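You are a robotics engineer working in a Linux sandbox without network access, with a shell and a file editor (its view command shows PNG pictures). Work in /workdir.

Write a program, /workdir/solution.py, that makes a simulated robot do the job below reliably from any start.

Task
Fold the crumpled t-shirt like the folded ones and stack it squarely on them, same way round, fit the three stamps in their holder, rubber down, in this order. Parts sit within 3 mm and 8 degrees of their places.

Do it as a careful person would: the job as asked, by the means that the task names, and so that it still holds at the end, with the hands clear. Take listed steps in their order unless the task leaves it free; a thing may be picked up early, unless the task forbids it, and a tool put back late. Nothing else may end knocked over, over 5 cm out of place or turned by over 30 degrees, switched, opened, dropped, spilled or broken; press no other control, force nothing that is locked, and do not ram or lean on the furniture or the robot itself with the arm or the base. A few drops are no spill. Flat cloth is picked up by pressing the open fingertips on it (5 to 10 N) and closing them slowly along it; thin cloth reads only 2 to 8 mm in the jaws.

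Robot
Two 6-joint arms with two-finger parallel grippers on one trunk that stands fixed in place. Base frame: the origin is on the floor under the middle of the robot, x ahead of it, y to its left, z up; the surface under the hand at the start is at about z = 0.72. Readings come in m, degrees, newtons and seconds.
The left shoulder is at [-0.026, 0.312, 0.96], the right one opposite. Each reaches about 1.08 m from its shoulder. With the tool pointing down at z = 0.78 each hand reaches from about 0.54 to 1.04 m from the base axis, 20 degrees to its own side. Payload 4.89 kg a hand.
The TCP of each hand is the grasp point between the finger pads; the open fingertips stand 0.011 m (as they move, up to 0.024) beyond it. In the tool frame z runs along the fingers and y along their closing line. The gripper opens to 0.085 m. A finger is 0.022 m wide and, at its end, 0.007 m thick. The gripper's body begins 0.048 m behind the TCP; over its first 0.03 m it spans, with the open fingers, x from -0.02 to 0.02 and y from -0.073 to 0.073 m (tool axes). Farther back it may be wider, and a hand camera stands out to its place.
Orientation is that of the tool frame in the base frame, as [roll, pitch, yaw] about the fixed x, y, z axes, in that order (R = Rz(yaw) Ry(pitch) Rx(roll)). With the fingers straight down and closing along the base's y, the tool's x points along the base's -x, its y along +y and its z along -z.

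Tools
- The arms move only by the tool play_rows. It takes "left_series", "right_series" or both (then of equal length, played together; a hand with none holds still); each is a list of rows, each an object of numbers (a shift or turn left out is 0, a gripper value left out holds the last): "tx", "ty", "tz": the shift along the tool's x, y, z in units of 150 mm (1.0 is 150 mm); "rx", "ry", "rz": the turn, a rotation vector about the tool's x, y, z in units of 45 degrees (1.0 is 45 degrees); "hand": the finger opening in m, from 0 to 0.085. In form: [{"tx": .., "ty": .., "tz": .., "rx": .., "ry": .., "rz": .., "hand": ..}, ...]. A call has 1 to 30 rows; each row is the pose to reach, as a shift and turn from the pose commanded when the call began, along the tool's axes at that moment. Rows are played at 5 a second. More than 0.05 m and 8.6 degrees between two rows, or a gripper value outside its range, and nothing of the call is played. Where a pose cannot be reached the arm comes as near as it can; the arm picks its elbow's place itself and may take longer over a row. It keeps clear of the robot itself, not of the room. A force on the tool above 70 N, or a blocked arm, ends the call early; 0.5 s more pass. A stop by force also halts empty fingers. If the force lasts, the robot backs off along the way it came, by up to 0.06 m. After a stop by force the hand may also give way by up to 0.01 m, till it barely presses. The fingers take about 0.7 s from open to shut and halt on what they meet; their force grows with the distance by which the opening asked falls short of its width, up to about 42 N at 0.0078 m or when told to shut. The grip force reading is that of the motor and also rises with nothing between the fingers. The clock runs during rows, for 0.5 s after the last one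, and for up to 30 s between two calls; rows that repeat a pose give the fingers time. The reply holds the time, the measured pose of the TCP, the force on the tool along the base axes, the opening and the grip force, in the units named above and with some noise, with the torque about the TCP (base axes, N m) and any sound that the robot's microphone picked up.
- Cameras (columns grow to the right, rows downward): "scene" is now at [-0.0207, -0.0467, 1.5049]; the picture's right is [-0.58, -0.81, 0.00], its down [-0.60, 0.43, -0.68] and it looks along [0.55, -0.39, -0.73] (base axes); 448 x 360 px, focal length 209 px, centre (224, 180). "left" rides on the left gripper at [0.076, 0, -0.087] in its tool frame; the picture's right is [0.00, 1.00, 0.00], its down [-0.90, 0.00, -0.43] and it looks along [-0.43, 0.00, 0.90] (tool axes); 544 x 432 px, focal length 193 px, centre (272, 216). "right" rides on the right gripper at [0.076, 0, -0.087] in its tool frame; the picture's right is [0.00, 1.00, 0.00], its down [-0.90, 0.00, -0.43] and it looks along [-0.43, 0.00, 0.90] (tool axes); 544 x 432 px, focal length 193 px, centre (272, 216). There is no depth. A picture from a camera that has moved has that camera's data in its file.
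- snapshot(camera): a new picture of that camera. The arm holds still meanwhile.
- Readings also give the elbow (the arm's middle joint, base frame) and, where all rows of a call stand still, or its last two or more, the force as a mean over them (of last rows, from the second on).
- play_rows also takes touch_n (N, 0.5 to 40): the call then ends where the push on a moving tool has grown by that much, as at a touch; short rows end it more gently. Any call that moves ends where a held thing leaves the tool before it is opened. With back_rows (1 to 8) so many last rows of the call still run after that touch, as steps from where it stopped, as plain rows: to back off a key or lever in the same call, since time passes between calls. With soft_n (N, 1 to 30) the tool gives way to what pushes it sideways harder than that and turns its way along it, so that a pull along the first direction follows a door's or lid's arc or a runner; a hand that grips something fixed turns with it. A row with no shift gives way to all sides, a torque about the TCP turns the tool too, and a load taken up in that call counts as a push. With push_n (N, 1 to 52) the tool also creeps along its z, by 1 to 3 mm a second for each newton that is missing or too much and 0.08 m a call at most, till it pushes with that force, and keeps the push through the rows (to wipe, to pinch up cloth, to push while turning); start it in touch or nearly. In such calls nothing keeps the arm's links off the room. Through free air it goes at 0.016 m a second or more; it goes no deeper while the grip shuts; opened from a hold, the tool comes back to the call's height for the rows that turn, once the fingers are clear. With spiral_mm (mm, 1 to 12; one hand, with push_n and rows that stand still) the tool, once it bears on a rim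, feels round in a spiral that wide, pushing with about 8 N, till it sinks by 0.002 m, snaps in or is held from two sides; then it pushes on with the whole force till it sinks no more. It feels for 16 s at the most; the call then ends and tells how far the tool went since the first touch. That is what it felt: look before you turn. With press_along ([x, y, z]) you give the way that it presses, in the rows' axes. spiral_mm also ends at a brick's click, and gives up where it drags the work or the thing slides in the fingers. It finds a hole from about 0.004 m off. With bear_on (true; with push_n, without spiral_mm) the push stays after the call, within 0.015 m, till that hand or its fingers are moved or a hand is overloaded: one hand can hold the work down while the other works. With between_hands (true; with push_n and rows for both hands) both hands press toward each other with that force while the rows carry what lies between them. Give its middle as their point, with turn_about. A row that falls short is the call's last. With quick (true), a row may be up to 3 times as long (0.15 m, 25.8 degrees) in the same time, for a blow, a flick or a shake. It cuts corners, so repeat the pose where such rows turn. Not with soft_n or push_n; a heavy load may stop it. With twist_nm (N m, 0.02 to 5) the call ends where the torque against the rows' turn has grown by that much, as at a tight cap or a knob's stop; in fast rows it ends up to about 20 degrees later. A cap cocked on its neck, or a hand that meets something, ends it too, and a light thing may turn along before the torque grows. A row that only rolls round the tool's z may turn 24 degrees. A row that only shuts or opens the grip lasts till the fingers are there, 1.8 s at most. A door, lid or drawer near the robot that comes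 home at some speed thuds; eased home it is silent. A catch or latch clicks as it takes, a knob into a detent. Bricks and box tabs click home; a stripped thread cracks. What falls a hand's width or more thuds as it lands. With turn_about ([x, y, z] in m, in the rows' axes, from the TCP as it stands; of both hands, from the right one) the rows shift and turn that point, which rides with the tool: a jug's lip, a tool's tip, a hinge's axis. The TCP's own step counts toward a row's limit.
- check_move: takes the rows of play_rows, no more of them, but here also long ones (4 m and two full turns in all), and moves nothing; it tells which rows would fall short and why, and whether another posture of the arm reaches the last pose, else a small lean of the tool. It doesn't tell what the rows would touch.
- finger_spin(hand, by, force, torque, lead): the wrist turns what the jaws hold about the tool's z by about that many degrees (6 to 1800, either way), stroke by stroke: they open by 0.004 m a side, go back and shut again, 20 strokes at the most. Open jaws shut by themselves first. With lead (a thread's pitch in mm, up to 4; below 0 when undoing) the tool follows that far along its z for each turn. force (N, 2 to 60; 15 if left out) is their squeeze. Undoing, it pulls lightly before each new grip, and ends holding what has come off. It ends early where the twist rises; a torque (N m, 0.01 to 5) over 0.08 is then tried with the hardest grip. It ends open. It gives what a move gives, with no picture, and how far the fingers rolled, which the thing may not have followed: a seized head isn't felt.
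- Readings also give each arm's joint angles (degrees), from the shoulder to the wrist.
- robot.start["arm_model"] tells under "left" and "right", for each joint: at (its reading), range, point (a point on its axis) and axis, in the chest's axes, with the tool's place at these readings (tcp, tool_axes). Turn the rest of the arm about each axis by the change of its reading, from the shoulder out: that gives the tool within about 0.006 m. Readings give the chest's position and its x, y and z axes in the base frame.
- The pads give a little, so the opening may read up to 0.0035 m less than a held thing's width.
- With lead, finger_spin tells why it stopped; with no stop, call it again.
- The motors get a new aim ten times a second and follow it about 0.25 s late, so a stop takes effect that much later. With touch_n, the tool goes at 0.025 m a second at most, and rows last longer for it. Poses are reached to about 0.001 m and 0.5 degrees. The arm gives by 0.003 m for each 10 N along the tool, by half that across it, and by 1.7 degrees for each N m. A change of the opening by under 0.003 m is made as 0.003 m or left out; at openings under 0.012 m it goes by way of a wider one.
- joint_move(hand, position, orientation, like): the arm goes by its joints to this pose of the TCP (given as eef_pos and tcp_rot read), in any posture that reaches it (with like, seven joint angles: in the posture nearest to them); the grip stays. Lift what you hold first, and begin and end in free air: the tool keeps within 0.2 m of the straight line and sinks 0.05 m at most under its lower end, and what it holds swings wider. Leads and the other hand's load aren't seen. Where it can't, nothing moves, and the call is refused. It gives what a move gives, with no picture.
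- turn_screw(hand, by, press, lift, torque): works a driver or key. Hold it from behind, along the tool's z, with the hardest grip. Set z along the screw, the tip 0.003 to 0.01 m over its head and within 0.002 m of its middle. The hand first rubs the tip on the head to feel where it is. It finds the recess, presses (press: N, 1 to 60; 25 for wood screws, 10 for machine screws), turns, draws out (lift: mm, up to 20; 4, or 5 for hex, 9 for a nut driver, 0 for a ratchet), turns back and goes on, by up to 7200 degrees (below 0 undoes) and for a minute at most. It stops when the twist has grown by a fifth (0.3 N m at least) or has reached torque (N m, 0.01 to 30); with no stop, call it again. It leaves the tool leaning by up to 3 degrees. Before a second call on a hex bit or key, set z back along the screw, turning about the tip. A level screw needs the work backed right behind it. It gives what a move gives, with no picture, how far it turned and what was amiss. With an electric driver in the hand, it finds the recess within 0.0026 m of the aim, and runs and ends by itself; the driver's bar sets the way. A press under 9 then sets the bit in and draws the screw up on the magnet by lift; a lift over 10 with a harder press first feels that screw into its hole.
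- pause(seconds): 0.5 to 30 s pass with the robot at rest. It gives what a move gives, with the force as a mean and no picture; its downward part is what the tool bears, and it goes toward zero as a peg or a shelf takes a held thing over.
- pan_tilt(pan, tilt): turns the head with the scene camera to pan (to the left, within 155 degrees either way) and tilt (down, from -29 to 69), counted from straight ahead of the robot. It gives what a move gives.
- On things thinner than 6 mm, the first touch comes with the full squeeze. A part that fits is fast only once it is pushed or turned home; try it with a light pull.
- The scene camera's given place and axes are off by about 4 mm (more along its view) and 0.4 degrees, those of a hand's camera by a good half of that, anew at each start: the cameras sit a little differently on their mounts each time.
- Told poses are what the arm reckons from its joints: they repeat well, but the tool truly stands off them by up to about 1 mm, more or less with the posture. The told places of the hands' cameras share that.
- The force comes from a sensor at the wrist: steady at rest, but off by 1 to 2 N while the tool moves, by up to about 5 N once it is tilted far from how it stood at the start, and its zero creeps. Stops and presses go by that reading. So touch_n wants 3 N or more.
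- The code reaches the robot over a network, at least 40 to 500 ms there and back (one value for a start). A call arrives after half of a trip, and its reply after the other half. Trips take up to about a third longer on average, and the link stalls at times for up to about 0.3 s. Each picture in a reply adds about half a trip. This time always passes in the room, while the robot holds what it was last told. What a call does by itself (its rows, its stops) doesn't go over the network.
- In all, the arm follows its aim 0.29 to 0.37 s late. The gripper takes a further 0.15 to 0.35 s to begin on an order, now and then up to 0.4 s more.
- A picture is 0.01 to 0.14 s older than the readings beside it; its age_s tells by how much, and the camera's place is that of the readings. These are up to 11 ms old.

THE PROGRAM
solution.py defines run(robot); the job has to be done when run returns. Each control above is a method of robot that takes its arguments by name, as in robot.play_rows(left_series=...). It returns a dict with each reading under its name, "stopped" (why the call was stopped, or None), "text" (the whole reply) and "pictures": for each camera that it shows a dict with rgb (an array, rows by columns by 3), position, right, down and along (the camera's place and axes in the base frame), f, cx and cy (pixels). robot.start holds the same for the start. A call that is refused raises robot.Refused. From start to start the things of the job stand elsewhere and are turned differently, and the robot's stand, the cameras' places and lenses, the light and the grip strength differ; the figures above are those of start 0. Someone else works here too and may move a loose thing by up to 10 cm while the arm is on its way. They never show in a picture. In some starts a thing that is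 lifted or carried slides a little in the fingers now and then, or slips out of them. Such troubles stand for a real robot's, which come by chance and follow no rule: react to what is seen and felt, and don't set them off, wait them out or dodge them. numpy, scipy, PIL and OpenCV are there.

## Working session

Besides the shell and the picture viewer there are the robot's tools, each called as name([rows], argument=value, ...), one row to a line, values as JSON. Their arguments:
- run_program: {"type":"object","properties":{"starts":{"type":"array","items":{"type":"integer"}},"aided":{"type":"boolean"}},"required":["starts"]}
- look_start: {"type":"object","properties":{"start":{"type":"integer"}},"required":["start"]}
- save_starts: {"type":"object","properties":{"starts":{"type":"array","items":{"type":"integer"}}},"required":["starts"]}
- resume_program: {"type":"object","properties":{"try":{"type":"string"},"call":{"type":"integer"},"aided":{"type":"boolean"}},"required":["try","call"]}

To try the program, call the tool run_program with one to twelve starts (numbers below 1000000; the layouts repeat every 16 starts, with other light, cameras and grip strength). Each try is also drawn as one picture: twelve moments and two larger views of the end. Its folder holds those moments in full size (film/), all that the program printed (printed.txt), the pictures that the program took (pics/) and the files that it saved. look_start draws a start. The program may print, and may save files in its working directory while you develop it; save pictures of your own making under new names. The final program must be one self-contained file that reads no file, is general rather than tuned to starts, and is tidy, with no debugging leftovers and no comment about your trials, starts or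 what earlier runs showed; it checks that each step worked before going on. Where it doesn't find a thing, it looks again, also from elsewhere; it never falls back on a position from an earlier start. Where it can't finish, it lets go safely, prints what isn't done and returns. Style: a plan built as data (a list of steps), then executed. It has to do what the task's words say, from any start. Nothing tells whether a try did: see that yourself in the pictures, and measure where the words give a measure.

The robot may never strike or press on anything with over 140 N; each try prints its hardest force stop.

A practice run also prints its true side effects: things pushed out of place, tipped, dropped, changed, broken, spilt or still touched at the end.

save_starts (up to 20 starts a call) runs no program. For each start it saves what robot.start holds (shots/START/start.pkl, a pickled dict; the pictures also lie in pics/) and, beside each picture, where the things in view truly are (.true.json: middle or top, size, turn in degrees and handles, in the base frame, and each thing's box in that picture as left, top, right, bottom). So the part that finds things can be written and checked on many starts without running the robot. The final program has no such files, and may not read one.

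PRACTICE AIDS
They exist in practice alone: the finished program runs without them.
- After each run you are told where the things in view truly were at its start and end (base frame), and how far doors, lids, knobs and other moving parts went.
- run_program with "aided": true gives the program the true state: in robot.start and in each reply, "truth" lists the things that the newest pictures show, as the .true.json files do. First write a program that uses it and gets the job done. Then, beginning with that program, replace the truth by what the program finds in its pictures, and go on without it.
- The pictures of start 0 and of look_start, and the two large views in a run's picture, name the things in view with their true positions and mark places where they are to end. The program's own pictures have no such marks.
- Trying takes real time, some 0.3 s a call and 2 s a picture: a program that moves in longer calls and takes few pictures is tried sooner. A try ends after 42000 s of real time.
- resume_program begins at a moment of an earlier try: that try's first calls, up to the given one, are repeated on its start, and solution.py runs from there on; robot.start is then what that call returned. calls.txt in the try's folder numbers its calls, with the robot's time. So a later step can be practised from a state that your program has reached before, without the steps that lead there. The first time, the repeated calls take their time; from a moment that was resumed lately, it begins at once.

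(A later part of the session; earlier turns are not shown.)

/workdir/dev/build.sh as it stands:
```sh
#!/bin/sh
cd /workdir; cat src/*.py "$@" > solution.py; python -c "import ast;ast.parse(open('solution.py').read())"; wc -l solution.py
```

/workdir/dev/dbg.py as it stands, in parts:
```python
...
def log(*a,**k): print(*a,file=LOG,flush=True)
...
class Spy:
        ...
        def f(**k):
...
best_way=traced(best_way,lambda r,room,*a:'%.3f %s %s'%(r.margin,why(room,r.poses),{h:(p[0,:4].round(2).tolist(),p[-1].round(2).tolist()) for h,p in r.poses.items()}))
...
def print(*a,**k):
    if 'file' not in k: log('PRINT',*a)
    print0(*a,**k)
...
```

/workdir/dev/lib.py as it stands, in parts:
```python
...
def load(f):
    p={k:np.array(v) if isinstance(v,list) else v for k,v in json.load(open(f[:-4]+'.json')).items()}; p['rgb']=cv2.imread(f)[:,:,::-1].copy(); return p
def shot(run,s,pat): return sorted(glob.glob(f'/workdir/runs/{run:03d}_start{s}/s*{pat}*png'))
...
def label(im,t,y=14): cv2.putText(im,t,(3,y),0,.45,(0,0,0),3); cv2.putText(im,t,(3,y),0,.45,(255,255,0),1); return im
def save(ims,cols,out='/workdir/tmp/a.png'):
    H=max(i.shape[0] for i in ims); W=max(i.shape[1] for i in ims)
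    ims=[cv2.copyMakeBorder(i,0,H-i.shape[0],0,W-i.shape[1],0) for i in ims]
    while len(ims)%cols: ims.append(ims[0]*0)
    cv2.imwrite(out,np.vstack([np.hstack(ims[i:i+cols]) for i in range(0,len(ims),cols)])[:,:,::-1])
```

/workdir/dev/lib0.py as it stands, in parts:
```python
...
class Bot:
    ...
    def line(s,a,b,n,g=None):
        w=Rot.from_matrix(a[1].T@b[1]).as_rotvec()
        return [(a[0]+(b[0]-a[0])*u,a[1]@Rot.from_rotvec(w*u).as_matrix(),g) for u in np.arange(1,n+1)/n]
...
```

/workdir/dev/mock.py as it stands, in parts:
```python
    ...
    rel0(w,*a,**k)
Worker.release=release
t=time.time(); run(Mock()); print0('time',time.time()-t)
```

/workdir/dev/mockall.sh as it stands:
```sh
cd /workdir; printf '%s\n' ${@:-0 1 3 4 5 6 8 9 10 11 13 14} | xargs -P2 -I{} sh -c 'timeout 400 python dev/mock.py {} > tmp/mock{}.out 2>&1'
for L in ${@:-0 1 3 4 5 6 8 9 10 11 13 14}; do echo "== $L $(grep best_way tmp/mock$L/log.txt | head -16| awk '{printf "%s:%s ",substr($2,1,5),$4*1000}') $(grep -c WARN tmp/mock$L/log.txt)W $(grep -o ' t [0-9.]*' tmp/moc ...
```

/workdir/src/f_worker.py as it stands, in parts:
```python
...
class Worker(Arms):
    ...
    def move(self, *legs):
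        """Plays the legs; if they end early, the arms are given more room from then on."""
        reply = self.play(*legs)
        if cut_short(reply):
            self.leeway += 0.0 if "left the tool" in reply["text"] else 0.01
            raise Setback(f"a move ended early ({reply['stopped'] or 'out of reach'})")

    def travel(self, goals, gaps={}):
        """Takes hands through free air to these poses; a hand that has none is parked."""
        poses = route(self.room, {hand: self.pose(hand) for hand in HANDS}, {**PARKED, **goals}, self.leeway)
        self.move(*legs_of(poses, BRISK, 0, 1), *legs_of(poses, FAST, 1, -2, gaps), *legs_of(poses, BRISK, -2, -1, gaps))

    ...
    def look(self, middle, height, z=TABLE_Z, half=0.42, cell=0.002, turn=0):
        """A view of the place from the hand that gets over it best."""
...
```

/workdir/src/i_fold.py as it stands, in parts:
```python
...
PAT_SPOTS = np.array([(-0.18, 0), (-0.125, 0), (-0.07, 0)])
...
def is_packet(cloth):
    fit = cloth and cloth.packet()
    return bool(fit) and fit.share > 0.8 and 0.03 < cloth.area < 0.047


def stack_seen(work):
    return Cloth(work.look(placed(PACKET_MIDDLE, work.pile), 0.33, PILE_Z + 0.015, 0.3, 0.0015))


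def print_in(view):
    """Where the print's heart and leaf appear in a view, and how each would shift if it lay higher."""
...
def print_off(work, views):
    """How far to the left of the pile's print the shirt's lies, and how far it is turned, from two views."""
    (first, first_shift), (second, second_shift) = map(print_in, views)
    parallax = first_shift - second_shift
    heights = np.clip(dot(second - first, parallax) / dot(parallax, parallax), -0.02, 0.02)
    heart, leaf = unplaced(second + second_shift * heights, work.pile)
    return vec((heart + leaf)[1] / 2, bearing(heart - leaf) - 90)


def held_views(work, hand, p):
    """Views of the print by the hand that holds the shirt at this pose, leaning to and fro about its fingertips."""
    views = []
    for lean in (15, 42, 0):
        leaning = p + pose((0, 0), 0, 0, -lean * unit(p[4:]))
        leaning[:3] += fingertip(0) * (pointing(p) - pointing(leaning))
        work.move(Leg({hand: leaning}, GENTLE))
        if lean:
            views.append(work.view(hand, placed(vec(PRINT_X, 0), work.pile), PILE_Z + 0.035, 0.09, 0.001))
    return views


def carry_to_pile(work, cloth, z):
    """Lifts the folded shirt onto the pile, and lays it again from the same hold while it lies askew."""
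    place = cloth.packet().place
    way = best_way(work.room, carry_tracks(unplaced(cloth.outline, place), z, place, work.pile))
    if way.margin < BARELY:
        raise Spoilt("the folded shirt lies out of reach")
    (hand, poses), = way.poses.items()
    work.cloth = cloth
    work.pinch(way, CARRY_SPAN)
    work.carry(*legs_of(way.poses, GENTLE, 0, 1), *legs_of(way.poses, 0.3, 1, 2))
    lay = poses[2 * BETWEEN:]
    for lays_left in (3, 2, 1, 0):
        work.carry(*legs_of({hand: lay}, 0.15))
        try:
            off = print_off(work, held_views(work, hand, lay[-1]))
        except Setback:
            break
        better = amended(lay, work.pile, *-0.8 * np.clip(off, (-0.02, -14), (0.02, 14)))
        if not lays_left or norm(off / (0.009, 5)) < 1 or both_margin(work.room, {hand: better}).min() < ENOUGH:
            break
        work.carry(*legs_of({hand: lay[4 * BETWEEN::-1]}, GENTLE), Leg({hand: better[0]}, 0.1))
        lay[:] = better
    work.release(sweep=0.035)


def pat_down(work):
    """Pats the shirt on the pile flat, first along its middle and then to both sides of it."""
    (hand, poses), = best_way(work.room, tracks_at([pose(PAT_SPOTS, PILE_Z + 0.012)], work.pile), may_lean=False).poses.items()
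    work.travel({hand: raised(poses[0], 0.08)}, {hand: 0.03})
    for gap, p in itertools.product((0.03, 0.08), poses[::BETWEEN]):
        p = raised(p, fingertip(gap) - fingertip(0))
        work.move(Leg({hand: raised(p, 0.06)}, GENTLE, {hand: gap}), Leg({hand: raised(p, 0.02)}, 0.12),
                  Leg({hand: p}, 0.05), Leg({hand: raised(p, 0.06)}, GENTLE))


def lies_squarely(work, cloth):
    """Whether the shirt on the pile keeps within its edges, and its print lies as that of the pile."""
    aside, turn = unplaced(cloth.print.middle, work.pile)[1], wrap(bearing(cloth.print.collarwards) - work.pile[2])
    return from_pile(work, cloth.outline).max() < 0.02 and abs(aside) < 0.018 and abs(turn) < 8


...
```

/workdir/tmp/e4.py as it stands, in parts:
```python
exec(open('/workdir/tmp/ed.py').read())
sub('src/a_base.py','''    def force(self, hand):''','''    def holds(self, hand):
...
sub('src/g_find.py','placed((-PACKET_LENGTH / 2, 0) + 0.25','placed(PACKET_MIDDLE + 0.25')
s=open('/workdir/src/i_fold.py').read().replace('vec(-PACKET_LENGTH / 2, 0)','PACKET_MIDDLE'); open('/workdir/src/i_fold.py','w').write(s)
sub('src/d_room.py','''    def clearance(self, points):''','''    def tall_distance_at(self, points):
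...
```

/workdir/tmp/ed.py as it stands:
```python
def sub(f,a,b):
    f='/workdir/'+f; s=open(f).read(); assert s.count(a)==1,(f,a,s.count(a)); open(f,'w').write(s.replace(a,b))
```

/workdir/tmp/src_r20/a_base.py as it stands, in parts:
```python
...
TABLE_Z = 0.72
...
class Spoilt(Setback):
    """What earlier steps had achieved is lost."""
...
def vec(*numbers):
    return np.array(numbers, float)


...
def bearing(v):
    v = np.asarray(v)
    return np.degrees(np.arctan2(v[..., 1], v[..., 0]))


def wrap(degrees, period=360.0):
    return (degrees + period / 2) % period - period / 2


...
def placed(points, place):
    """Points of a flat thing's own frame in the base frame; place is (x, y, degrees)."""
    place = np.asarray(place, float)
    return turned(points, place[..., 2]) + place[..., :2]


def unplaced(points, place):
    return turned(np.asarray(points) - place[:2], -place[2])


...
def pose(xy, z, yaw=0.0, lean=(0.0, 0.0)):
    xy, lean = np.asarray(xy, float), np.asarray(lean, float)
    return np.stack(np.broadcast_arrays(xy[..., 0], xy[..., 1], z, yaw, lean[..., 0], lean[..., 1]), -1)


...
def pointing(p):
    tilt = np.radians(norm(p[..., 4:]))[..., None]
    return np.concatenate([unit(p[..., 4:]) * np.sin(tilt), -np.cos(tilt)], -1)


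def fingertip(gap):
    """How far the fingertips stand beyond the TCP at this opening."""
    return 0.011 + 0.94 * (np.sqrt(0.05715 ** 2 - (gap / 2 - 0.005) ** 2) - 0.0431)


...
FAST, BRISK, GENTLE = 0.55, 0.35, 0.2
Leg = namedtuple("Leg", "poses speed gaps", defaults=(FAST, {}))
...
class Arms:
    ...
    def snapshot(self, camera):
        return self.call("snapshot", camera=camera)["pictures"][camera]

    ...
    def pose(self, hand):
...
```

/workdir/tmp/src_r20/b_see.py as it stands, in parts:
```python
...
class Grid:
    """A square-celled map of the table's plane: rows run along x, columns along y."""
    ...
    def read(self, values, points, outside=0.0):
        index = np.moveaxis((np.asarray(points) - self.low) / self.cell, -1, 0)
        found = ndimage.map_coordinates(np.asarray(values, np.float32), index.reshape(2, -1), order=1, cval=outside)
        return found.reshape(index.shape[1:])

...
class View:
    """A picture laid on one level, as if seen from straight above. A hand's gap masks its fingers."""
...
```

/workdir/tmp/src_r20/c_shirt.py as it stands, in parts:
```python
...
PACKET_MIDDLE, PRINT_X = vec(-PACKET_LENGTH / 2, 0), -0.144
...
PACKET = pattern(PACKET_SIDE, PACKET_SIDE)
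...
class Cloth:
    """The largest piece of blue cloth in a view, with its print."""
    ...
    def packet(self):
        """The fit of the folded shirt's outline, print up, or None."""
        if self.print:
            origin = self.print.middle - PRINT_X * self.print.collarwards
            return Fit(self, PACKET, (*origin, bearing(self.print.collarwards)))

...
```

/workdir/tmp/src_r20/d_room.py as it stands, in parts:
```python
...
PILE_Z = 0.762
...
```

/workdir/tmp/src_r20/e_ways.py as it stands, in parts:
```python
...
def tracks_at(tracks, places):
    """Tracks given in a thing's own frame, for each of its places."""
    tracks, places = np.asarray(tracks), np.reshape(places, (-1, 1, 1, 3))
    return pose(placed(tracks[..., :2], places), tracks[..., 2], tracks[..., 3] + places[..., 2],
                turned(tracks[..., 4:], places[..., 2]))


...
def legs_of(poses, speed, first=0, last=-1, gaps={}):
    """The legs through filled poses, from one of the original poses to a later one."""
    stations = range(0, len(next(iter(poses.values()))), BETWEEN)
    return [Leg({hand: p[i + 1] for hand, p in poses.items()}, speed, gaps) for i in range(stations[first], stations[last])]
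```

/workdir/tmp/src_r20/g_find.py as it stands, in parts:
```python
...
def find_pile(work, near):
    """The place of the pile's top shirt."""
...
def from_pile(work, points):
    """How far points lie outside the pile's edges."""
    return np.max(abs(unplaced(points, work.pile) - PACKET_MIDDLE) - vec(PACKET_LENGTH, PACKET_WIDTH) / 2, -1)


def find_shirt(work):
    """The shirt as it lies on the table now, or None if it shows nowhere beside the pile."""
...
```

```bash
cd /workdir && grep -v "^[0-9]* \(pinch\|travel\|look\|lay_down\|carry\|release\|snap\)" runs/020_start62/log.txt | grep "#\|PRINT" | cut -c1-150 | sed 's/cpu.*//' | head -90; tail -3 runs/020_start48/log.txt | cut -c1-200
```

```text
  # find_pile packet 1.00 [0.437 0.582 3.749] area 0.0346 
  # places_to_fold folding_margins 0.015 
  # survey places_to_fold [   0.278   -0.059 -150.   ] [ 0.    -0.011] 
  # find_holder agreed_place [0.6043, 0.5997, 359.9123] from [[0.6039, 0.5978, 359.8898], [0.6048, 0.6016, 359.9347]] 
  # find_stamp agreed_place [0.5316, 0.3357, -26.2338] from [[0.5337, 0.3353, -26.1637], [0.5296, 0.3361, -26.3039]] 
  # find_stamp agreed_place [0.5112, 0.6658, 0.0654] from [[0.5132, 0.6653, 0.0632], [0.5092, 0.6662, 0.0675]] 
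  # find_stamp agreed_place [0.5205, 0.6071, 9.6039] from [[0.5224, 0.6068, 9.7489], [0.5186, 0.6074, 9.4589]] 
  # places_to_fold folding_margins 0.020 
  # make_room places_to_fold [   0.365   -0.066 -120.   ] [ 0.008 -0.   ] 
  # find_stamp agreed_place [0.5315, 0.3356, -26.205] from [[0.5294, 0.3361, -26.2019], [0.5336, 0.3352, -26.2081]] 
  # stamp_way lowest_path [0.531 0.336] [0.649 0.675] [0.716 0.764] 0.742 {'square': [array([0.531, 0.334])], 'round': [array([0.511, 0.659])], 'oblon
  # stamp_way best_way 0.086 ltall@1.8:86,lfar@3.0:178 {'left': ([0.53, 0.34, 0.76, -26.2], [0.72, 0.76, 0.76, -0.09, 0.0, 0.0])} 
  # places_to_fold folding_margins 0.020 
  # make_room places_to_fold [   0.365   -0.066 -120.   ] [ 0.008 -0.004] 
  # by_edge find ['HEM'] 0.56 [   0.103   -0.286 -137.752] area 0.17 print True 
  # by_edge find ['SHOULDERS'] 0.64 [ 0.478 -0.068 23.698] area 0.17 print True 
  # by_tip find ['CUFF'] 1.00 [   0.23    -0.056 -142.629] area 0.17 print True 
  # draw_out best_way 0.045 rfar@6.0:45,rroll@2.0:47 {'right': ([0.44, -0.14, 0.75, 24.15], [0.52, 0.3, 0.76, 160.0, 1.32, -6.21])} 
  # by_edge find ['HEM'] 0.70 [  0.187   0.292 137.298] area 0.39 print False 
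  # by_edge find ['SHOULDERS'] 0.88 [  0.516   0.009 -29.567] area 0.39 print False 
  # broadside_way best_way 0.032 lnear@6.2:32,lself@6.0:34 {'left': ([0.52, 0.27, 0.75, -34.82], [0.29, 0.35, 0.75, 70.0, -19.2, 5.6]), 'right': ([0.4
  # by_edge find ['HEM'] 0.73 [ 0.591  0.394 51.96 ] area 0.70 print True 
  # by_edge find ['SHOULDERS'] 1.00 [   0.248    0.114 -145.735] area 0.70 print True 
  # lay_flat best_way -0.027 apart@4.0:-24,lself@0.0:-6 {'right': ([0.37, 0.06, 0.75, 147.24], [0.31, 0.02, 0.75, 2.97, 3.42, 9.4]), 'left': ([0.24, 0
  # by_tip find ['CUFF'] 0.99 [   0.231    0.083 -139.693] area 0.70 print True 
  # draw_out best_way 0.052 lfar@1.0:52,lroll@1.0:69 {'left': ([0.46, 0.01, 0.75, -161.09], [0.51, 0.4, 0.76, -20.0, -6.84, -18.79])} 
  # by_edge find ['HEM'] 0.69 [  0.066   0.21  167.461] area 0.39 print False 
  # by_edge find ['SHOULDERS'] 0.87 [  0.324   0.191 155.211] area 0.39 print False 
  # broadside_way best_way 0.033 rtall@5.8:33,rfar@3.0:38 {'right': ([0.38, 0.01, 0.75, -5.97], [0.43, -0.07, 0.76, 20.0, 0.0, 0.0]), 'left': ([0.51, 
  # by_edge find ['HEM'] 0.89 [  0.099   0.127 167.939] area 0.44 print True 
  # by_edge find ['SHOULDERS'] 0.71 [ 0.487  0.202 32.393] area 0.44 print True 
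  # by_tip find ['CUFF'] 0.91 [ 0.492  0.422 87.122] area 0.44 print True 
  # draw_out best_way -0.076 apart@1.0:-74,rself@0.0:3 {'right': ([0.28, 0.31, 0.75, 47.18], [0.55, 0.3, 0.76, -20.0, -16.5, 14.39])} 
  # draw_out best_way 0.042 rfar@2.0:42,rtall@4.8:58 {'right': ([0.43, -0.07, 0.75, -10.21], [0.43, -0.26, 0.76, -10.0, 3.47, 19.7])} 
  # by_edge find ['HEM'] 0.74 [ 0.811 -0.066  7.417] area 0.42 print True 
  # by_edge find ['SHOULDERS'] 0.88 [   0.364   -0.073 -177.176] area 0.42 print True 
  # broadside_way best_way 0.017 rtall@0.0:25,rfar@6.0:25 {'left': ([0.45, 0.14, 0.75, -12.34], [0.44, 0.39, 0.76, 50.0, 0.0, 0.0]), 'right': ([0.47, 
  # by_edge find ['HEM'] 0.73 [   0.26     0.013 -132.271] area 0.52 print False 
  # by_edge find ['SHOULDERS'] 0.92 [   0.422    0.162 -156.349] area 0.52 print False 
  # lay_flat best_way 0.025 ltall@0.0:27,lroll@2.0:29 {'right': ([0.57, 0.12, 0.75, 4.89], [0.71, 0.21, 0.75, 130.0, 11.92, -2.94]), 'left': ([0.77, 0
  # by_edge find ['HEM'] 0.79 [   0.346    0.007 -141.244] area 0.38 print False 
  # by_edge find ['SHOULDERS'] 0.68 [  0.566  -0.041 -60.484] area 0.38 print False 
  # by_tip find ['CUFF'] 0.81 [   0.384    0.164 -174.716] area 0.38 print False 
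  # draw_out best_way 0.012 rtall@0.0:12,rfar@1.0:30 {'right': ([0.52, -0.03, 0.75, 155.64], [0.54, 0.31, 0.76, -20.0, 4.14, -2.07])} 
  # by_edge find ['HEM'] 0.67 [  0.752  -0.111 -25.085] area 0.45 print True 
  # by_edge find ['SHOULDERS'] 0.80 [  0.505  -0.039 -34.943] area 0.45 print True 
  # broadside_way best_way 0.033 rtall@5.8:33,lnear@6.0:38 {'right': ([0.41, -0.07, 0.75, -7.26], [0.43, -0.07, 0.76, 20.0, 0.0, 0.0]), 'left': ([0.55
  # by_edge find ['HEM'] 0.75 [   0.2     -0.057 -144.123] area 0.58 print True 
  # by_edge find ['SHOULDERS'] 1.00 [ 0.49   0.281 52.121] area 0.58 print True 
  # lay_flat best_way 0.031 lnear@0.0:31,lself@6.0:37 {'left': ([0.36, 0.3, 0.75, -14.91], [0.28, 0.2, 0.75, -37.03, 5.16, 8.57]), 'right': ([0.54, 0.
  # back_of find ['BODY'] 1.00 [   0.281    0.067 -149.747] area 0.87 print False 
  # spread_shirt folding_margins 0.021 
  # back_of find ['BODY'] 1.00 [   0.281    0.067 -149.747] area 0.87 print False 
  # back_of find ['BODY'] 1.00 [   0.281    0.067 -149.747] area 0.87 print False 
  # by_combing best_way 0.026 ltall@1.0:26,lroll@0.0:118 {'left': ([0.39, 0.04, 0.75, -136.12], [0.51, -0.08, 0.75, -136.12, 10.4, -10.81])} 
  # back_of find ['BODY'] 1.00 [   0.326   -0.014 -137.072] area 0.87 print False 
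  # spread_shirt folding_margins 0.018 
  # back_of find ['BODY'] 1.00 [   0.326   -0.014 -137.072] area 0.87 print False 
  # back_of find ['BODY'] 1.00 [   0.326   -0.014 -137.072] area 0.87 print False 
  # by_combing best_way -0.006 ltall@1.0:-6,lself@0.0:118 {'left': ([0.44, -0.02, 0.75, -123.44], [0.58, -0.1, 0.74, -123.44, 12.52, -40.27])} 
  # by_combing best_way 0.024 lself@1.0:24,lnear@1.0:28 {'left': ([0.33, 0.1, 0.75, -150.7], [0.25, 0.25, 0.75, -150.7, -7.34, 13.08])} 
  # back_of find ['BODY'] 1.00 [   0.253    0.067 -152.52 ] area 0.94 print False 
  # spread_shirt folding_margins 0.007 
  # back_of find ['BODY'] 1.00 [   0.253    0.067 -152.52 ] area 0.94 print False 
  # back_of find ['BODY'] 1.00 [   0.253    0.067 -152.52 ] area 0.94 print False 
  # by_combing best_way 0.050 rtall@1.0:50,rself@0.0:58 {'right': ([0.36, 0.03, 0.75, 41.11], [0.47, -0.09, 0.75, 41.11, 9.86, -11.3])} 
  # by_edge find ['HEM'] 1.00 [   0.264    0.043 -148.508] area 0.94 print False 
  # lay_flat best_way 0.014 rtall@0.0:14,rfar@1.0:28 {'right': ([0.67, 0.14, 0.75, -58.51], [0.67, 0.21, 0.75, -30.0, 1.93, -1.45]), 'left': ([0.53, 0
  # back_of find ['BODY'] 1.00 [   0.342   -0.065 -122.592] area 0.95 print False 
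  # spread_shirt folding_margins 0.018 
  # back_of find ['BODY'] 1.00 [   0.342   -0.065 -122.592] area 0.95 print False 
  # back_of find ['BODY'] 1.00 [   0.342   -0.065 -122.592] area 0.95 print False 
  # by_combing best_way 0.010 ltall@1.0:10,lself@0.0:109 {'left': ([0.45, -0.04, 0.75, -108.97], [0.61, -0.08, 0.75, -108.97, 14.19, -36.87])} 
  # back_of find ['BODY'] 1.00 [   0.447   -0.137 -105.821] area 0.94 print False 
  # spread_shirt folding_margins -0.008 
  # back_of find ['BODY'] 1.00 [   0.447   -0.137 -105.821] area 0.94 print False 
  # back_of find ['BODY'] 1.00 [   0.447   -0.137 -105.821] area 0.94 print False 
  # by_combing best_way 0.004 ltall@0.5:4,lself@0.0:133 {'left': ([0.54, -0.08, 0.75, -92.19], [0.71, -0.08, 0.75, -92.19, 14.99, -16.57])} 
  # by_combing best_way 0.044 rself@1.0:44,rtall@0.5:62 {'right': ([0.39, -0.04, 0.75, 60.55], [0.26, 0.04, 0.74, 60.55, -45.06, 7.37])} 
  # back_of find ['BODY'] 1.00 [   0.323   -0.103 -122.4  ] area 0.97 print False 
  # spread_shirt folding_margins 0.008 
  # back_of find ['BODY'] 1.00 [   0.323   -0.103 -122.4  ] area 0.97 print False 
  # back_of find ['BODY'] 1.00 [   0.323   -0.103 -122.4  ] area 0.97 print False 
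  # by_combing best_way -0.016 lself@1.0:-16,lroll@0.0:150 {'left': ([0.3, 0.01, 0.75, 43.97], [0.19, 0.13, 0.74, 43.97, -42.41, 10.8])} 
  # by_edge find ['HEM'] 1.00 [   0.335   -0.11  -120.171] area 0.97 print False 
  # lay_flat best_way 0.025 rfar@1.0:25,rtall@0.0:38 {'right': ([0.64, 0.17, 0.75, 149.83], [0.67, 0.21, 0.75, 150.0, 1.93, -1.45]), 'left': ([0.42, 0
  # back_of find ['BODY'] 1.00 [   0.339   -0.059 -123.543] area 0.96 print False 
  # spread_shirt folding_margins 0.018 
  # back_of find ['BODY'] 1.00 [   0.339   -0.059 -123.543] area 0.96 print False 
  # back_of find ['BODY'] 1.00 [   0.339   -0.059 -123.543] area 0.96 print False 
180 pressed_home right=3 real 6 t 511.8  r [0.6553, -0.229, 0.8312] F[-0.6, -0.3, 0.1] g0.0/21.1
181  left=12 right=12 real 13 t 515.3  l [0.0202, 0.7701, 1.2002] F[-0.1, 0.0, 0.0] g0.0851/0.1 r [0.02, -0.7689, 1.2015] F[-1.0, -0.8, -0.6] g0.0/20.4
PRINT All steps are done.
```

```bash
cd /workdir && cat > dev/e14.py <<'EOF'

CAP=130
print_off0=print_off
def print_off(work,views):
    r=print_off0(work,views); each=[unplaced(print_in(v)[0],work.pile).round(3).tolist() for v in views]
    log('OFF',SPY.n,r.round(4).tolist(),each,work.pile.round(4).tolist(),unplaced(work.pose(next(iter(work.way.poses)))[:2],work.pile).round(3).tolist()); return r
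def seen(work,tag,target,z1):
    c=Cloth(work.look(placed(PACKET_MIDDLE,target),0.3,z1+.02,0.19,0.0015)); sh=SPY.true['blue t-shirt']; f=c.packet()
    o=unplaced(c.outline,target); log('SEEN',SPY.n,tag,target.round(4).tolist(),z1,'x %.3f %.3f y %.3f %.3f'%(o[:,0].min(),o[:,0].max(),o[:,1].min(),o[:,1].max()),'thick %.0f'%((sh['top_z']-z1)*1000),'share %.2f'%(f.share if f else 0))
    log('   corners',unplaced(np.array(sh['corners']+[sh['neck']])[:,:2],target).round(3).tolist(),{k:v for k,v in sh.items() if k not in('own_corners','corners')},SPY.true.get('folded blue t-shirt'))
    return c
def stack_shirt(work):
    cloth,z=find_shirt(work),TABLE_Z
    if not is_packet(cloth): raise Spoilt("the shirt has come unfolded")
    home=cloth.packet().place; seen(work,'folded',home,TABLE_Z)
    work.pile=find_pile(work,placed(PACKET_MIDDLE,work.pile))
    for k in range(2):
        carry_to_pile(work,cloth,z); seen(work,'laid',work.pile,PILE_Z)
        pat_down(work); seen(work,'pats',work.pile,PILE_Z)
        cloth,z=stack_seen(work),PILE_Z
        if not is_packet(cloth): log('NOT PACKET'); break
        log('SQUARE',lies_squarely(work,cloth),from_pile(work,cloth.outline).max(),unplaced(cloth.print.middle,work.pile),wrap(bearing(cloth.print.collarwards)-work.pile[2]))
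PLAN=[s._replace(action=stack_shirt) if s.name.startswith('stack') else s for s in PLAN]
PLAN=PLAN[:7]+PLAN[-1:]
EOF
python - <<'EOF'
exec(open('/workdir/tmp/ed.py').read())
sub('dev/mock.py',"Worker.release=release\n","""Worker.release=release
po0=print_off; PO=[vec(.012,9),vec(-.01,-6)]
def print_off(w,v):
    r=po0(w,v); log('MOCK OFF',r); return PO.pop(0) if PO else r
""")
EOF
sh dev/build.sh dev/dbg.py && NOISE=1 SEED=3 sh dev/mockall.sh 3 8 6 14; grep -A12 "MOCK OFF" tmp/mock3/log.txt | cut -c1-150 | head -50
```

```text
2016 solution.py
== 3 draw_:30 broad:54 lay_f:41 first:45 first:25 first:33 carry:59 pat_d:85 stamp:107 stamp:93 stamp:70  0W  t 299.0
== 8 draw_:67 broad:41 lay_f:20 first:48 first:21 first:4 carry:40 pat_d:2 stamp:127 stamp:111 stamp:68  0W  t 279.8
== 6 stamp:56 stamp:44 draw_:30 broad:28 lay_f:35 first:41 first:-22 first:8 first:-19 first:35 first:4 carry:39 pat_d:67 stamp:84 stamp:101 stamp:95  0W  t 372.6
== 14 stamp:84 draw_:55 broad:30 lay_f:22 first:-98 first:4 first:-4 first:76 first:0 first:0 first:8 first:21 carry:16 pat_d:-29 stamp:86 stamp:94  18W  t 353.2
```

```bash
cd /workdir && grep "pat_down best_way\|carry_to_pile best_way" tmp/mock{8,14}/log.txt | cut -c1-220; grep WARN tmp/mock14/log.txt | head -4; grep "MOCK OFF" tmp/mock*/log.txt | head; grep -h "pat_down left" runs/020_start{48,57}/log.txt | cut -c1-130; grep -h "held_views\|carry_to_pile " tmp/mock3/log.txt | cut -c1-130
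```

```text
tmp/mock8/log.txt:  # carry_to_pile best_way 0.040 lself@2.0:40,lroll@1.0:77 {'left': ([0.65, 0.14, 0.75, 108.7], [0.45, 0.57, 0.8, 101.76, -19.58, -4.08])} cpu 0.1
tmp/mock8/log.txt:  # pat_down best_way 0.002 lnear@0.0:2,lself@0.0:82 {'left': ([0.31, 0.56, 0.8, 2.76], [0.42, 0.56, 0.8, 2.76, 0.0, 0.0])} cpu 0.0
tmp/mock14/log.txt:  # carry_to_pile best_way 0.016 lself@2.0:16,lroll@1.0:20 {'left': ([0.57, 0.27, 0.75, 145.95], [0.4, 0.59, 0.8, 103.58, -19.44, -4.7])} cpu 0.1
tmp/mock14/log.txt:  # pat_down best_way -0.029 lnear@0.0:-29,lself@0.0:59 {'left': ([0.26, 0.57, 0.8, 4.58], [0.37, 0.58, 0.8, 4.58, 0.0, 0.0])} cpu 0.0
WARN margin left 2 [  0.382   0.589   0.804 103.583  21.385   5.167] -0.012890602204715496 -0.012890602204715496
WARN left 2 [  0.382   0.589   0.804 103.583  21.385   5.167] 0.1521093977952845 42.38237505104746
WARN left 1 [ 0.258  0.571  0.834  4.583 -0.    -0.   ] 0.15938224768230191 -65.43233569414782
WARN margin left 2 [ 0.258  0.571  0.815  4.583 -0.    -0.   ] -0.019049837467104425 -0.019049837467104425
110 pat_down left=14 right=14 real 12 t 353.1  l [0.0188, 0.7686, 1.2023] F[0.1, 0.4, 0.2] g0.0851/0.0 r [0.3041, -0.1475, 0.8799]
169 pat_down left=4 right=4 real 7 t 502.1  l [0.2626, 0.7055, 0.8776] F[0.6, 0.0, 0.7] g0.0304/0.1 r [0.0201, -0.7703, 1.1998] F[
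170 pat_down left=7 real 30 t 504.6  l [0.263, 0.7054, 0.8575] F[0.0, 0.5, 0.8] g0.0304/0.0
171 pat_down left=8 real 45 t 507.4  l [0.3176, 0.7057, 0.8568] F[0.5, 0.3, 0.8] g0.0304/0.0
172 pat_down left=8 real 40 t 510.1  l [0.3728, 0.7068, 0.8576] F[0.1, 0.2, 0.6] g0.0304/0.0
173 pat_down left=10 real 40 t 513.3  l [0.2619, 0.7045, 0.8469] F[0.9, 0.7, 0.2] g0.08/0.0
174 pat_down left=8 real 41 t 516.0  l [0.318, 0.7059, 0.8473] F[0.5, -0.2, 0.5] g0.08/0.1
175 pat_down left=8 real 41 t 518.7  l [0.3727, 0.707, 0.8467] F[0.4, 0.0, 0.8] g0.08/0.1
  # carry_to_pile packet 1.00 [ 0.796  0.352 23.924] area 0.0369 cpu 0.0
  # carry_to_pile best_way 0.059 lself@3.0:59,apart@2.0:87 {'left': ([0.74, 0.33, 0.75, -66.08], [0.45, -0.13, 0.8, -80.01, -19.7,
80 held_views left=2 real 0 t 164.8  l [0.4468, -0.1358, 0.8059] F[0.0, 0.0, 0.0] g0.004/15
81 snap left carry_to_pile-held_views 0.21 0.838
82 held_views left=3 real 0 t 166.4  l [0.4359, -0.1377, 0.8043] F[0.0, 0.0, 0.0] g0.004/15
83 snap left carry_to_pile-held_views 0.21 0.838
84 held_views left=4 real 0 t 168.2  l [0.4529, -0.1347, 0.8046] F[0.0, 0.0, 0.0] g0.004/15
```

```bash
cd /workdir && python - <<'EOF'
exec(open('/workdir/dev/lib.py').read())
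out=[]
for f in sorted(glob.glob('runs/*/s*png')):
    if 'scene' in f: continue
    try: j=json.load(open(f[:-4]+'.json'))
    except Exception: continue
    if 0<=j.get('gap',1)<.012 and 'gap' in j: out.append((f,j['gap']))
print(len(out),out[:40])
f=[x for x in shot(20,57,'check_cloth')][-1]; print(f)
ims=[load(x)['rgb'] for x,_ in out[:3]]+[load(f)['rgb']]
save(ims,2); print('OK')
EOF
```

```text
0 []
/workdir/runs/020_start57/s158_left_pinch-check_cloth_unmoved.png
OK
```

```bash
cd /workdir && python - <<'EOF'
exec(open('/workdir/dev/lib.py').read())
fs=shot(20,57,'check_cloth'); ims=[]
for f in (fs[0],fs[-1]):
    p=load(f); im=cv2.resize(p['rgb'],None,fx=1.5,fy=1.5,interpolation=cv2.INTER_CUBIC)
    for k in np.arange(-1.2,1.21,.2):
        x=int(1.5*(p['cx']+k*p['f'])); y=int(1.5*(p['cy']+k*p['f']))
        cv2.line(im,(x,0),(x,20),(255,255,0)); cv2.line(im,(0,y),(20,y),(255,255,0)); cv2.putText(im,'%.1f'%k,(x-10,32),0,.4,(255,255,0)); cv2.putText(im,'%.1f'%k,(22,y+4),0,.4,(255,255,0))
    ims.append(label(im,str(p['gap']),60))
save(ims,2); print('OK')
EOF
```

```text
OK
```

View /workdir/tmp/a.png

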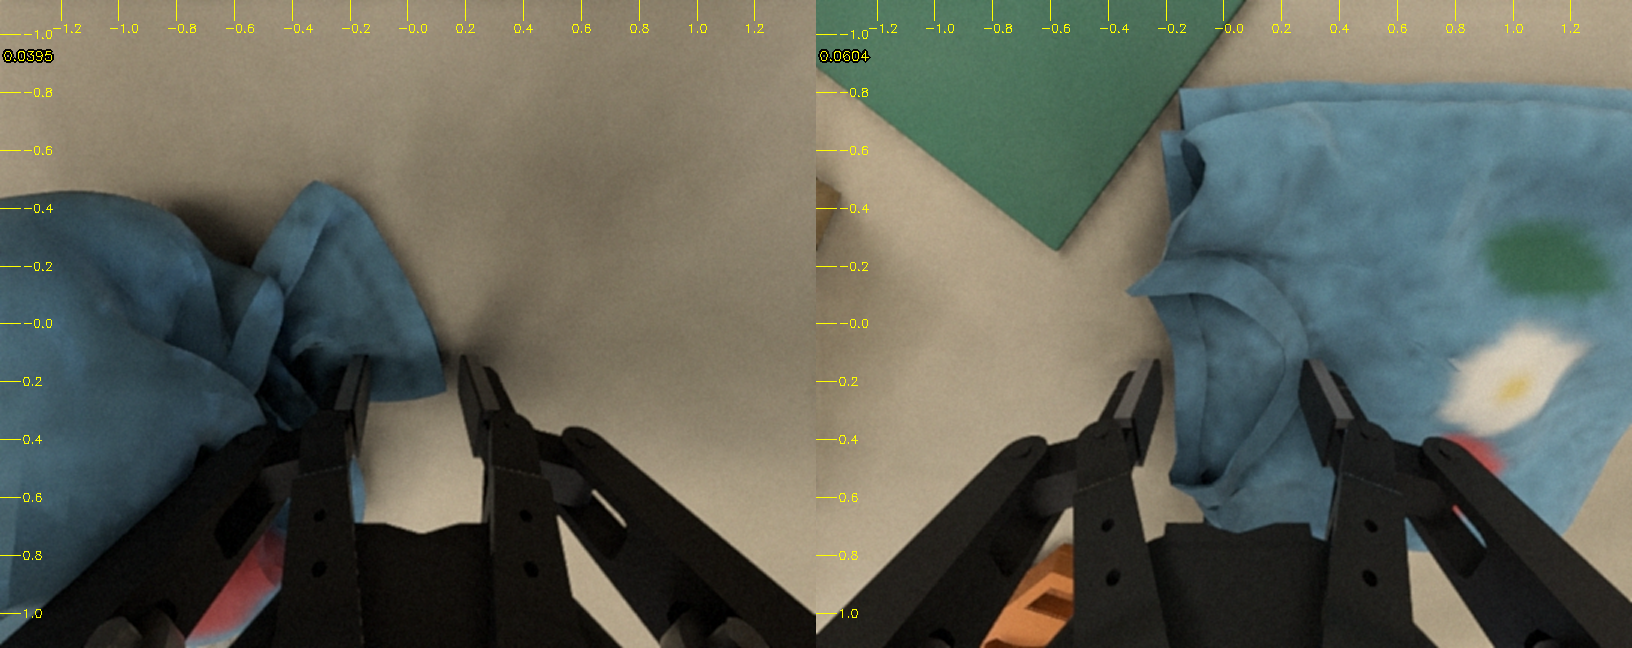

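```bash
cd /workdir && python - <<'EOF'
exec(open('/workdir/tmp/ed.py').read())
s=open('src/i_fold.py').read()
a=s.index('def held_views'); b=s.index('def carry_to_pile')
s=s[:a]+'''def held_views(work, hand, p):
    """Two views of the print by the hand that holds the shirt at this pose, leaning and upright."""
    middle, upright = placed(vec(PRINT_X, 0), work.pile), p * (1, 1, 1, 1, 0, 0)
    upright[:3] += fingertip(0) * (pointing(p) - pointing(upright))
    views = []
    for then in (upright, p):
        views.append(View(work.snapshot(hand), Grid(middle - 0.09, middle + 0.09, 0.001), PILE_Z + 0.035))
        work.move(Leg({hand: then}, GENTLE))
    return views


'''+s[b:]
a=s.index('def pat_down'); b=s.index('def lies_squarely')
s=s[:a]+'''def pat_down(work):
    """Pats the shirt on the pile flat, first along its middle and then to both sides of it."""
    pats = list(itertools.product((0.03, 0.08), PAT_SPOTS))
    track = [pose(spot, PILE_Z + height + fingertip(gap) - fingertip(0))
             for gap, spot in pats for height in (0.072, 0.032, 0.012, 0.072)]
    way = best_way(work.room, tracks_at([track[-1], *track], work.pile))
    work.travel({hand: poses[0] for hand, poses in way.poses.items()})
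    for i, (gap, _) in enumerate(pats):
        work.move(*(leg for k, speed in enumerate((GENTLE, 0.12, 0.05, GENTLE), 4 * i)
                    for leg in legs_of(way.poses, speed, k, k + 1, dict.fromkeys(way.poses, gap))))


'''+s[b:]
open('src/i_fold.py','w').write(s)
EOF
sh dev/build.sh dev/dbg.py && NOISE=1 SEED=3 sh dev/mockall.sh 3 14;  grep "pat_down best_way\|carry_to_pile best_way" tmp/mock{3,14}/log.txt | cut -c1-220;  grep -h "held_views\|carry_to_pile \|MOCK\|pat_d" tmp/mock14/log.txt | cut -c1-130
```

```text
2017 solution.py
== 3 draw_:30 broad:54 lay_f:41 first:45 first:25 first:33 carry:59 pat_d:77 stamp:107 stamp:93 stamp:70  0W  t 329.8
== 14 stamp:84 draw_:55 broad:30 lay_f:22 first:-98 first:4 first:-4 first:76 first:0 first:0 first:8 first:21 carry:16 pat_d:18 stamp:86 stamp:94  0W  t 384.2
tmp/mock3/log.txt:  # carry_to_pile best_way 0.059 lself@3.0:59,apart@2.0:87 {'left': ([0.74, 0.33, 0.75, -66.08], [0.45, -0.13, 0.8, -80.01, -19.7, -3.47])} cpu 0.1
tmp/mock3/log.txt:  # pat_down best_way 0.077 rself@15.0:77,rnear@15.0:89 {'right': ([0.42, -0.15, 0.85, 0.99], [0.42, -0.15, 0.85, 0.99, 0.0, 0.0])} cpu 0.1
tmp/mock14/log.txt:  # carry_to_pile best_way 0.016 lself@2.0:16,lroll@1.0:20 {'left': ([0.57, 0.27, 0.75, 145.95], [0.4, 0.59, 0.8, 103.58, -19.44, -4.7])} cpu 0.2
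tmp/mock14/log.txt:  # pat_down best_way 0.018 lnear@7.0:18,lself@1.0:65 {'left': ([0.37, 0.58, 0.85, 4.58], [0.37, 0.58, 0.85, 4.58, 0.0, 0.0])} cpu 0.1
  # carry_to_pile packet 1.00 [ 0.602  0.324 55.955] area 0.0369 cpu 0.0
  # carry_to_pile best_way 0.016 lself@2.0:16,lroll@1.0:20 {'left': ([0.57, 0.27, 0.75, 145.95], [0.4, 0.59, 0.8, 103.58, -19.44, 
128 snap left carry_to_pile-held_views 0.21 0.838
129 held_views left=3 real 0 t 228.6  l [0.3911, 0.5914, 0.806] F[0.0, 0.0, 0.0] g0.004/15
130 snap left carry_to_pile-held_views 0.21 0.838
131 held_views left=3 real 0 t 230.2  l [0.3991, 0.5933, 0.8046] F[0.0, 0.0, 0.0] g0.004/15
MOCK OFF [-0.009 -0.628]
134 snap left carry_to_pile-held_views 0.21 0.838
135 held_views left=3 real 0 t 239.2  l [0.3933, 0.5694, 0.806] F[0.0, 0.0, 0.0] g0.004/15
136 snap left carry_to_pile-held_views 0.21 0.838
137 held_views left=3 real 0 t 240.8  l [0.4014, 0.5703, 0.8046] F[0.0, 0.0, 0.0] g0.004/15
MOCK OFF [-0.012 -0.635]
140 snap left carry_to_pile-held_views 0.21 0.838
141 held_views left=3 real 0 t 249.8  l [0.3927, 0.5858, 0.806] F[0.0, 0.0, 0.0] g0.004/15
142 snap left carry_to_pile-held_views 0.21 0.838
143 held_views left=3 real 0 t 251.4  l [0.4007, 0.5874, 0.8046] F[0.0, 0.0, 0.0] g0.004/15
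MOCK OFF [-0.01  -0.489]
146 snap left carry_to_pile-held_views 0.21 0.838
147 held_views left=3 real 0 t 260.4  l [0.392, 0.5942, 0.806] F[0.0, 0.0, 0.0] g0.004/15
148 snap left carry_to_pile-held_views 0.21 0.838
149 held_views left=3 real 0 t 262.0  l [0.4, 0.5958, 0.8046] F[0.0, 0.0, 0.0] g0.004/15
MOCK OFF [-0.008 -0.474]
  # pat_down best_way 0.018 lnear@7.0:18,lself@1.0:65 {'left': ([0.37, 0.58, 0.85, 4.58], [0.37, 0.58, 0.85, 4.58, 0.0, 0.0])} cpu
151 pat_down left=9 right=9 real 0 t 267.2  l [0.3672, 0.5798, 0.847] F[0.0, 0.0, 0.0] g0.03/15 r [0.02, -0.77, 1.2] F[0.0, 0.0, 0
152 pat_down left=10 real 0 t 270.2  l [0.2592, 0.5723, 0.8573] F[0.0, 0.0, 0.0] g0.03/15
153 pat_down left=8 real 0 t 272.8  l [0.3124, 0.5754, 0.8574] F[0.0, 0.0, 0.0] g0.03/15
154 pat_down left=8 real 0 t 275.4  l [0.3672, 0.5798, 0.8574] F[0.0, 0.0, 0.0] g0.03/15
155 pat_down left=10 real 0 t 278.4  l [0.2592, 0.5723, 0.8469] F[0.0, 0.0, 0.0] g0.08/15
156 pat_down left=8 real 0 t 281.0  l [0.3124, 0.5754, 0.847] F[0.0, 0.0, 0.0] g0.08/15
157 pat_down left=8 real 0 t 283.6  l [0.3672, 0.5798, 0.847] F[0.0, 0.0, 0.0] g0.08/15
```

```bash
cd /workdir && sed -i 's/dot(parallax, parallax), -0.02, 0.02)/dot(parallax, parallax), -0.025, 0.025)/' src/i_fold.py && sh dev/build.sh dev/dbg.py dev/e14.py && timeout 500 python dev/mock.py 3 2>&1 | tail -3; grep -c Traceback tmp/mock3/log.txt; grep "SEEN\|SQUARE\|^OFF\|PRINT" tmp/mock3/log.txt | cut -c1-200; tail -5 tmp/mock3/log.txt | cut -c1-200
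```

```text
2041 solution.py
All steps are done.
time 70.16303062438965
0
SEEN 81 folded [0.7996, 0.3497, 19.8241] 0.72 x -0.214 -0.005 y -0.089 0.090 thick 118 share 1.00
OFF 93 [0.0086, 0.1268] [[[-0.102, 0.061], [-0.102, -0.007]], [[-0.115, 0.059], [-0.115, -0.01]]] [0.4902, -0.145, 0.9929] [-0.037, 0.011]
OFF 99 [0.0065, 0.0882] [[[-0.099, 0.054], [-0.099, -0.014]], [[-0.112, 0.053], [-0.112, -0.017]]] [0.4902, -0.145, 0.9929] [-0.037, -0.012]
OFF 105 [0.008, -0.0234] [[[-0.101, 0.059], [-0.101, -0.009]], [[-0.114, 0.058], [-0.114, -0.012]]] [0.4902, -0.145, 0.9929] [-0.036, 0.005]
SEEN 108 laid [0.4902, -0.145, 0.9929] 0.762 x -0.216 -0.004 y -0.091 0.092 thick 76 share 1.00
SEEN 117 pats [0.4902, -0.145, 0.9929] 0.762 x -0.216 -0.004 y -0.091 0.092 thick 76 share 1.00
SQUARE True 0.001383534637551198 [-0.15 -0.  ] -0.006306662585529921
OFF 129 [-0.0003, -0.244] [[[-0.122, 0.029], [-0.122, -0.051]], [[-0.13, 0.029], [-0.13, -0.052]]] [0.4902, -0.145, 0.9929] [-0.037, 0.011]
SEEN 132 laid [0.4902, -0.145, 0.9929] 0.762 x -0.216 -0.004 y -0.091 0.092 thick 76 share 1.00
SEEN 141 pats [0.4902, -0.145, 0.9929] 0.762 x -0.216 -0.004 y -0.091 0.092 thick 76 share 1.00
SQUARE True 0.001383534637551198 [-0.15 -0.  ] -0.006306662585529921
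PRINT All steps are done.
143 snap left stack_seen-look 0.21 0.838
  # is_packet packet 1.00 [ 0.49  -0.145  0.906] area 0.0368 cpu 0.0
SQUARE True 0.001383534637551198 [-0.15 -0.  ] -0.006306662585529921
144  left=14 right=14 real 0 t 289.0  l [0.02, 0.77, 1.2] F[0.0, 0.0, 0.0] g0.085/15 r [0.02, -0.77, 1.2] F[0.0, 0.0, 0.0] g0.08/15
PRINT All steps are done.
```

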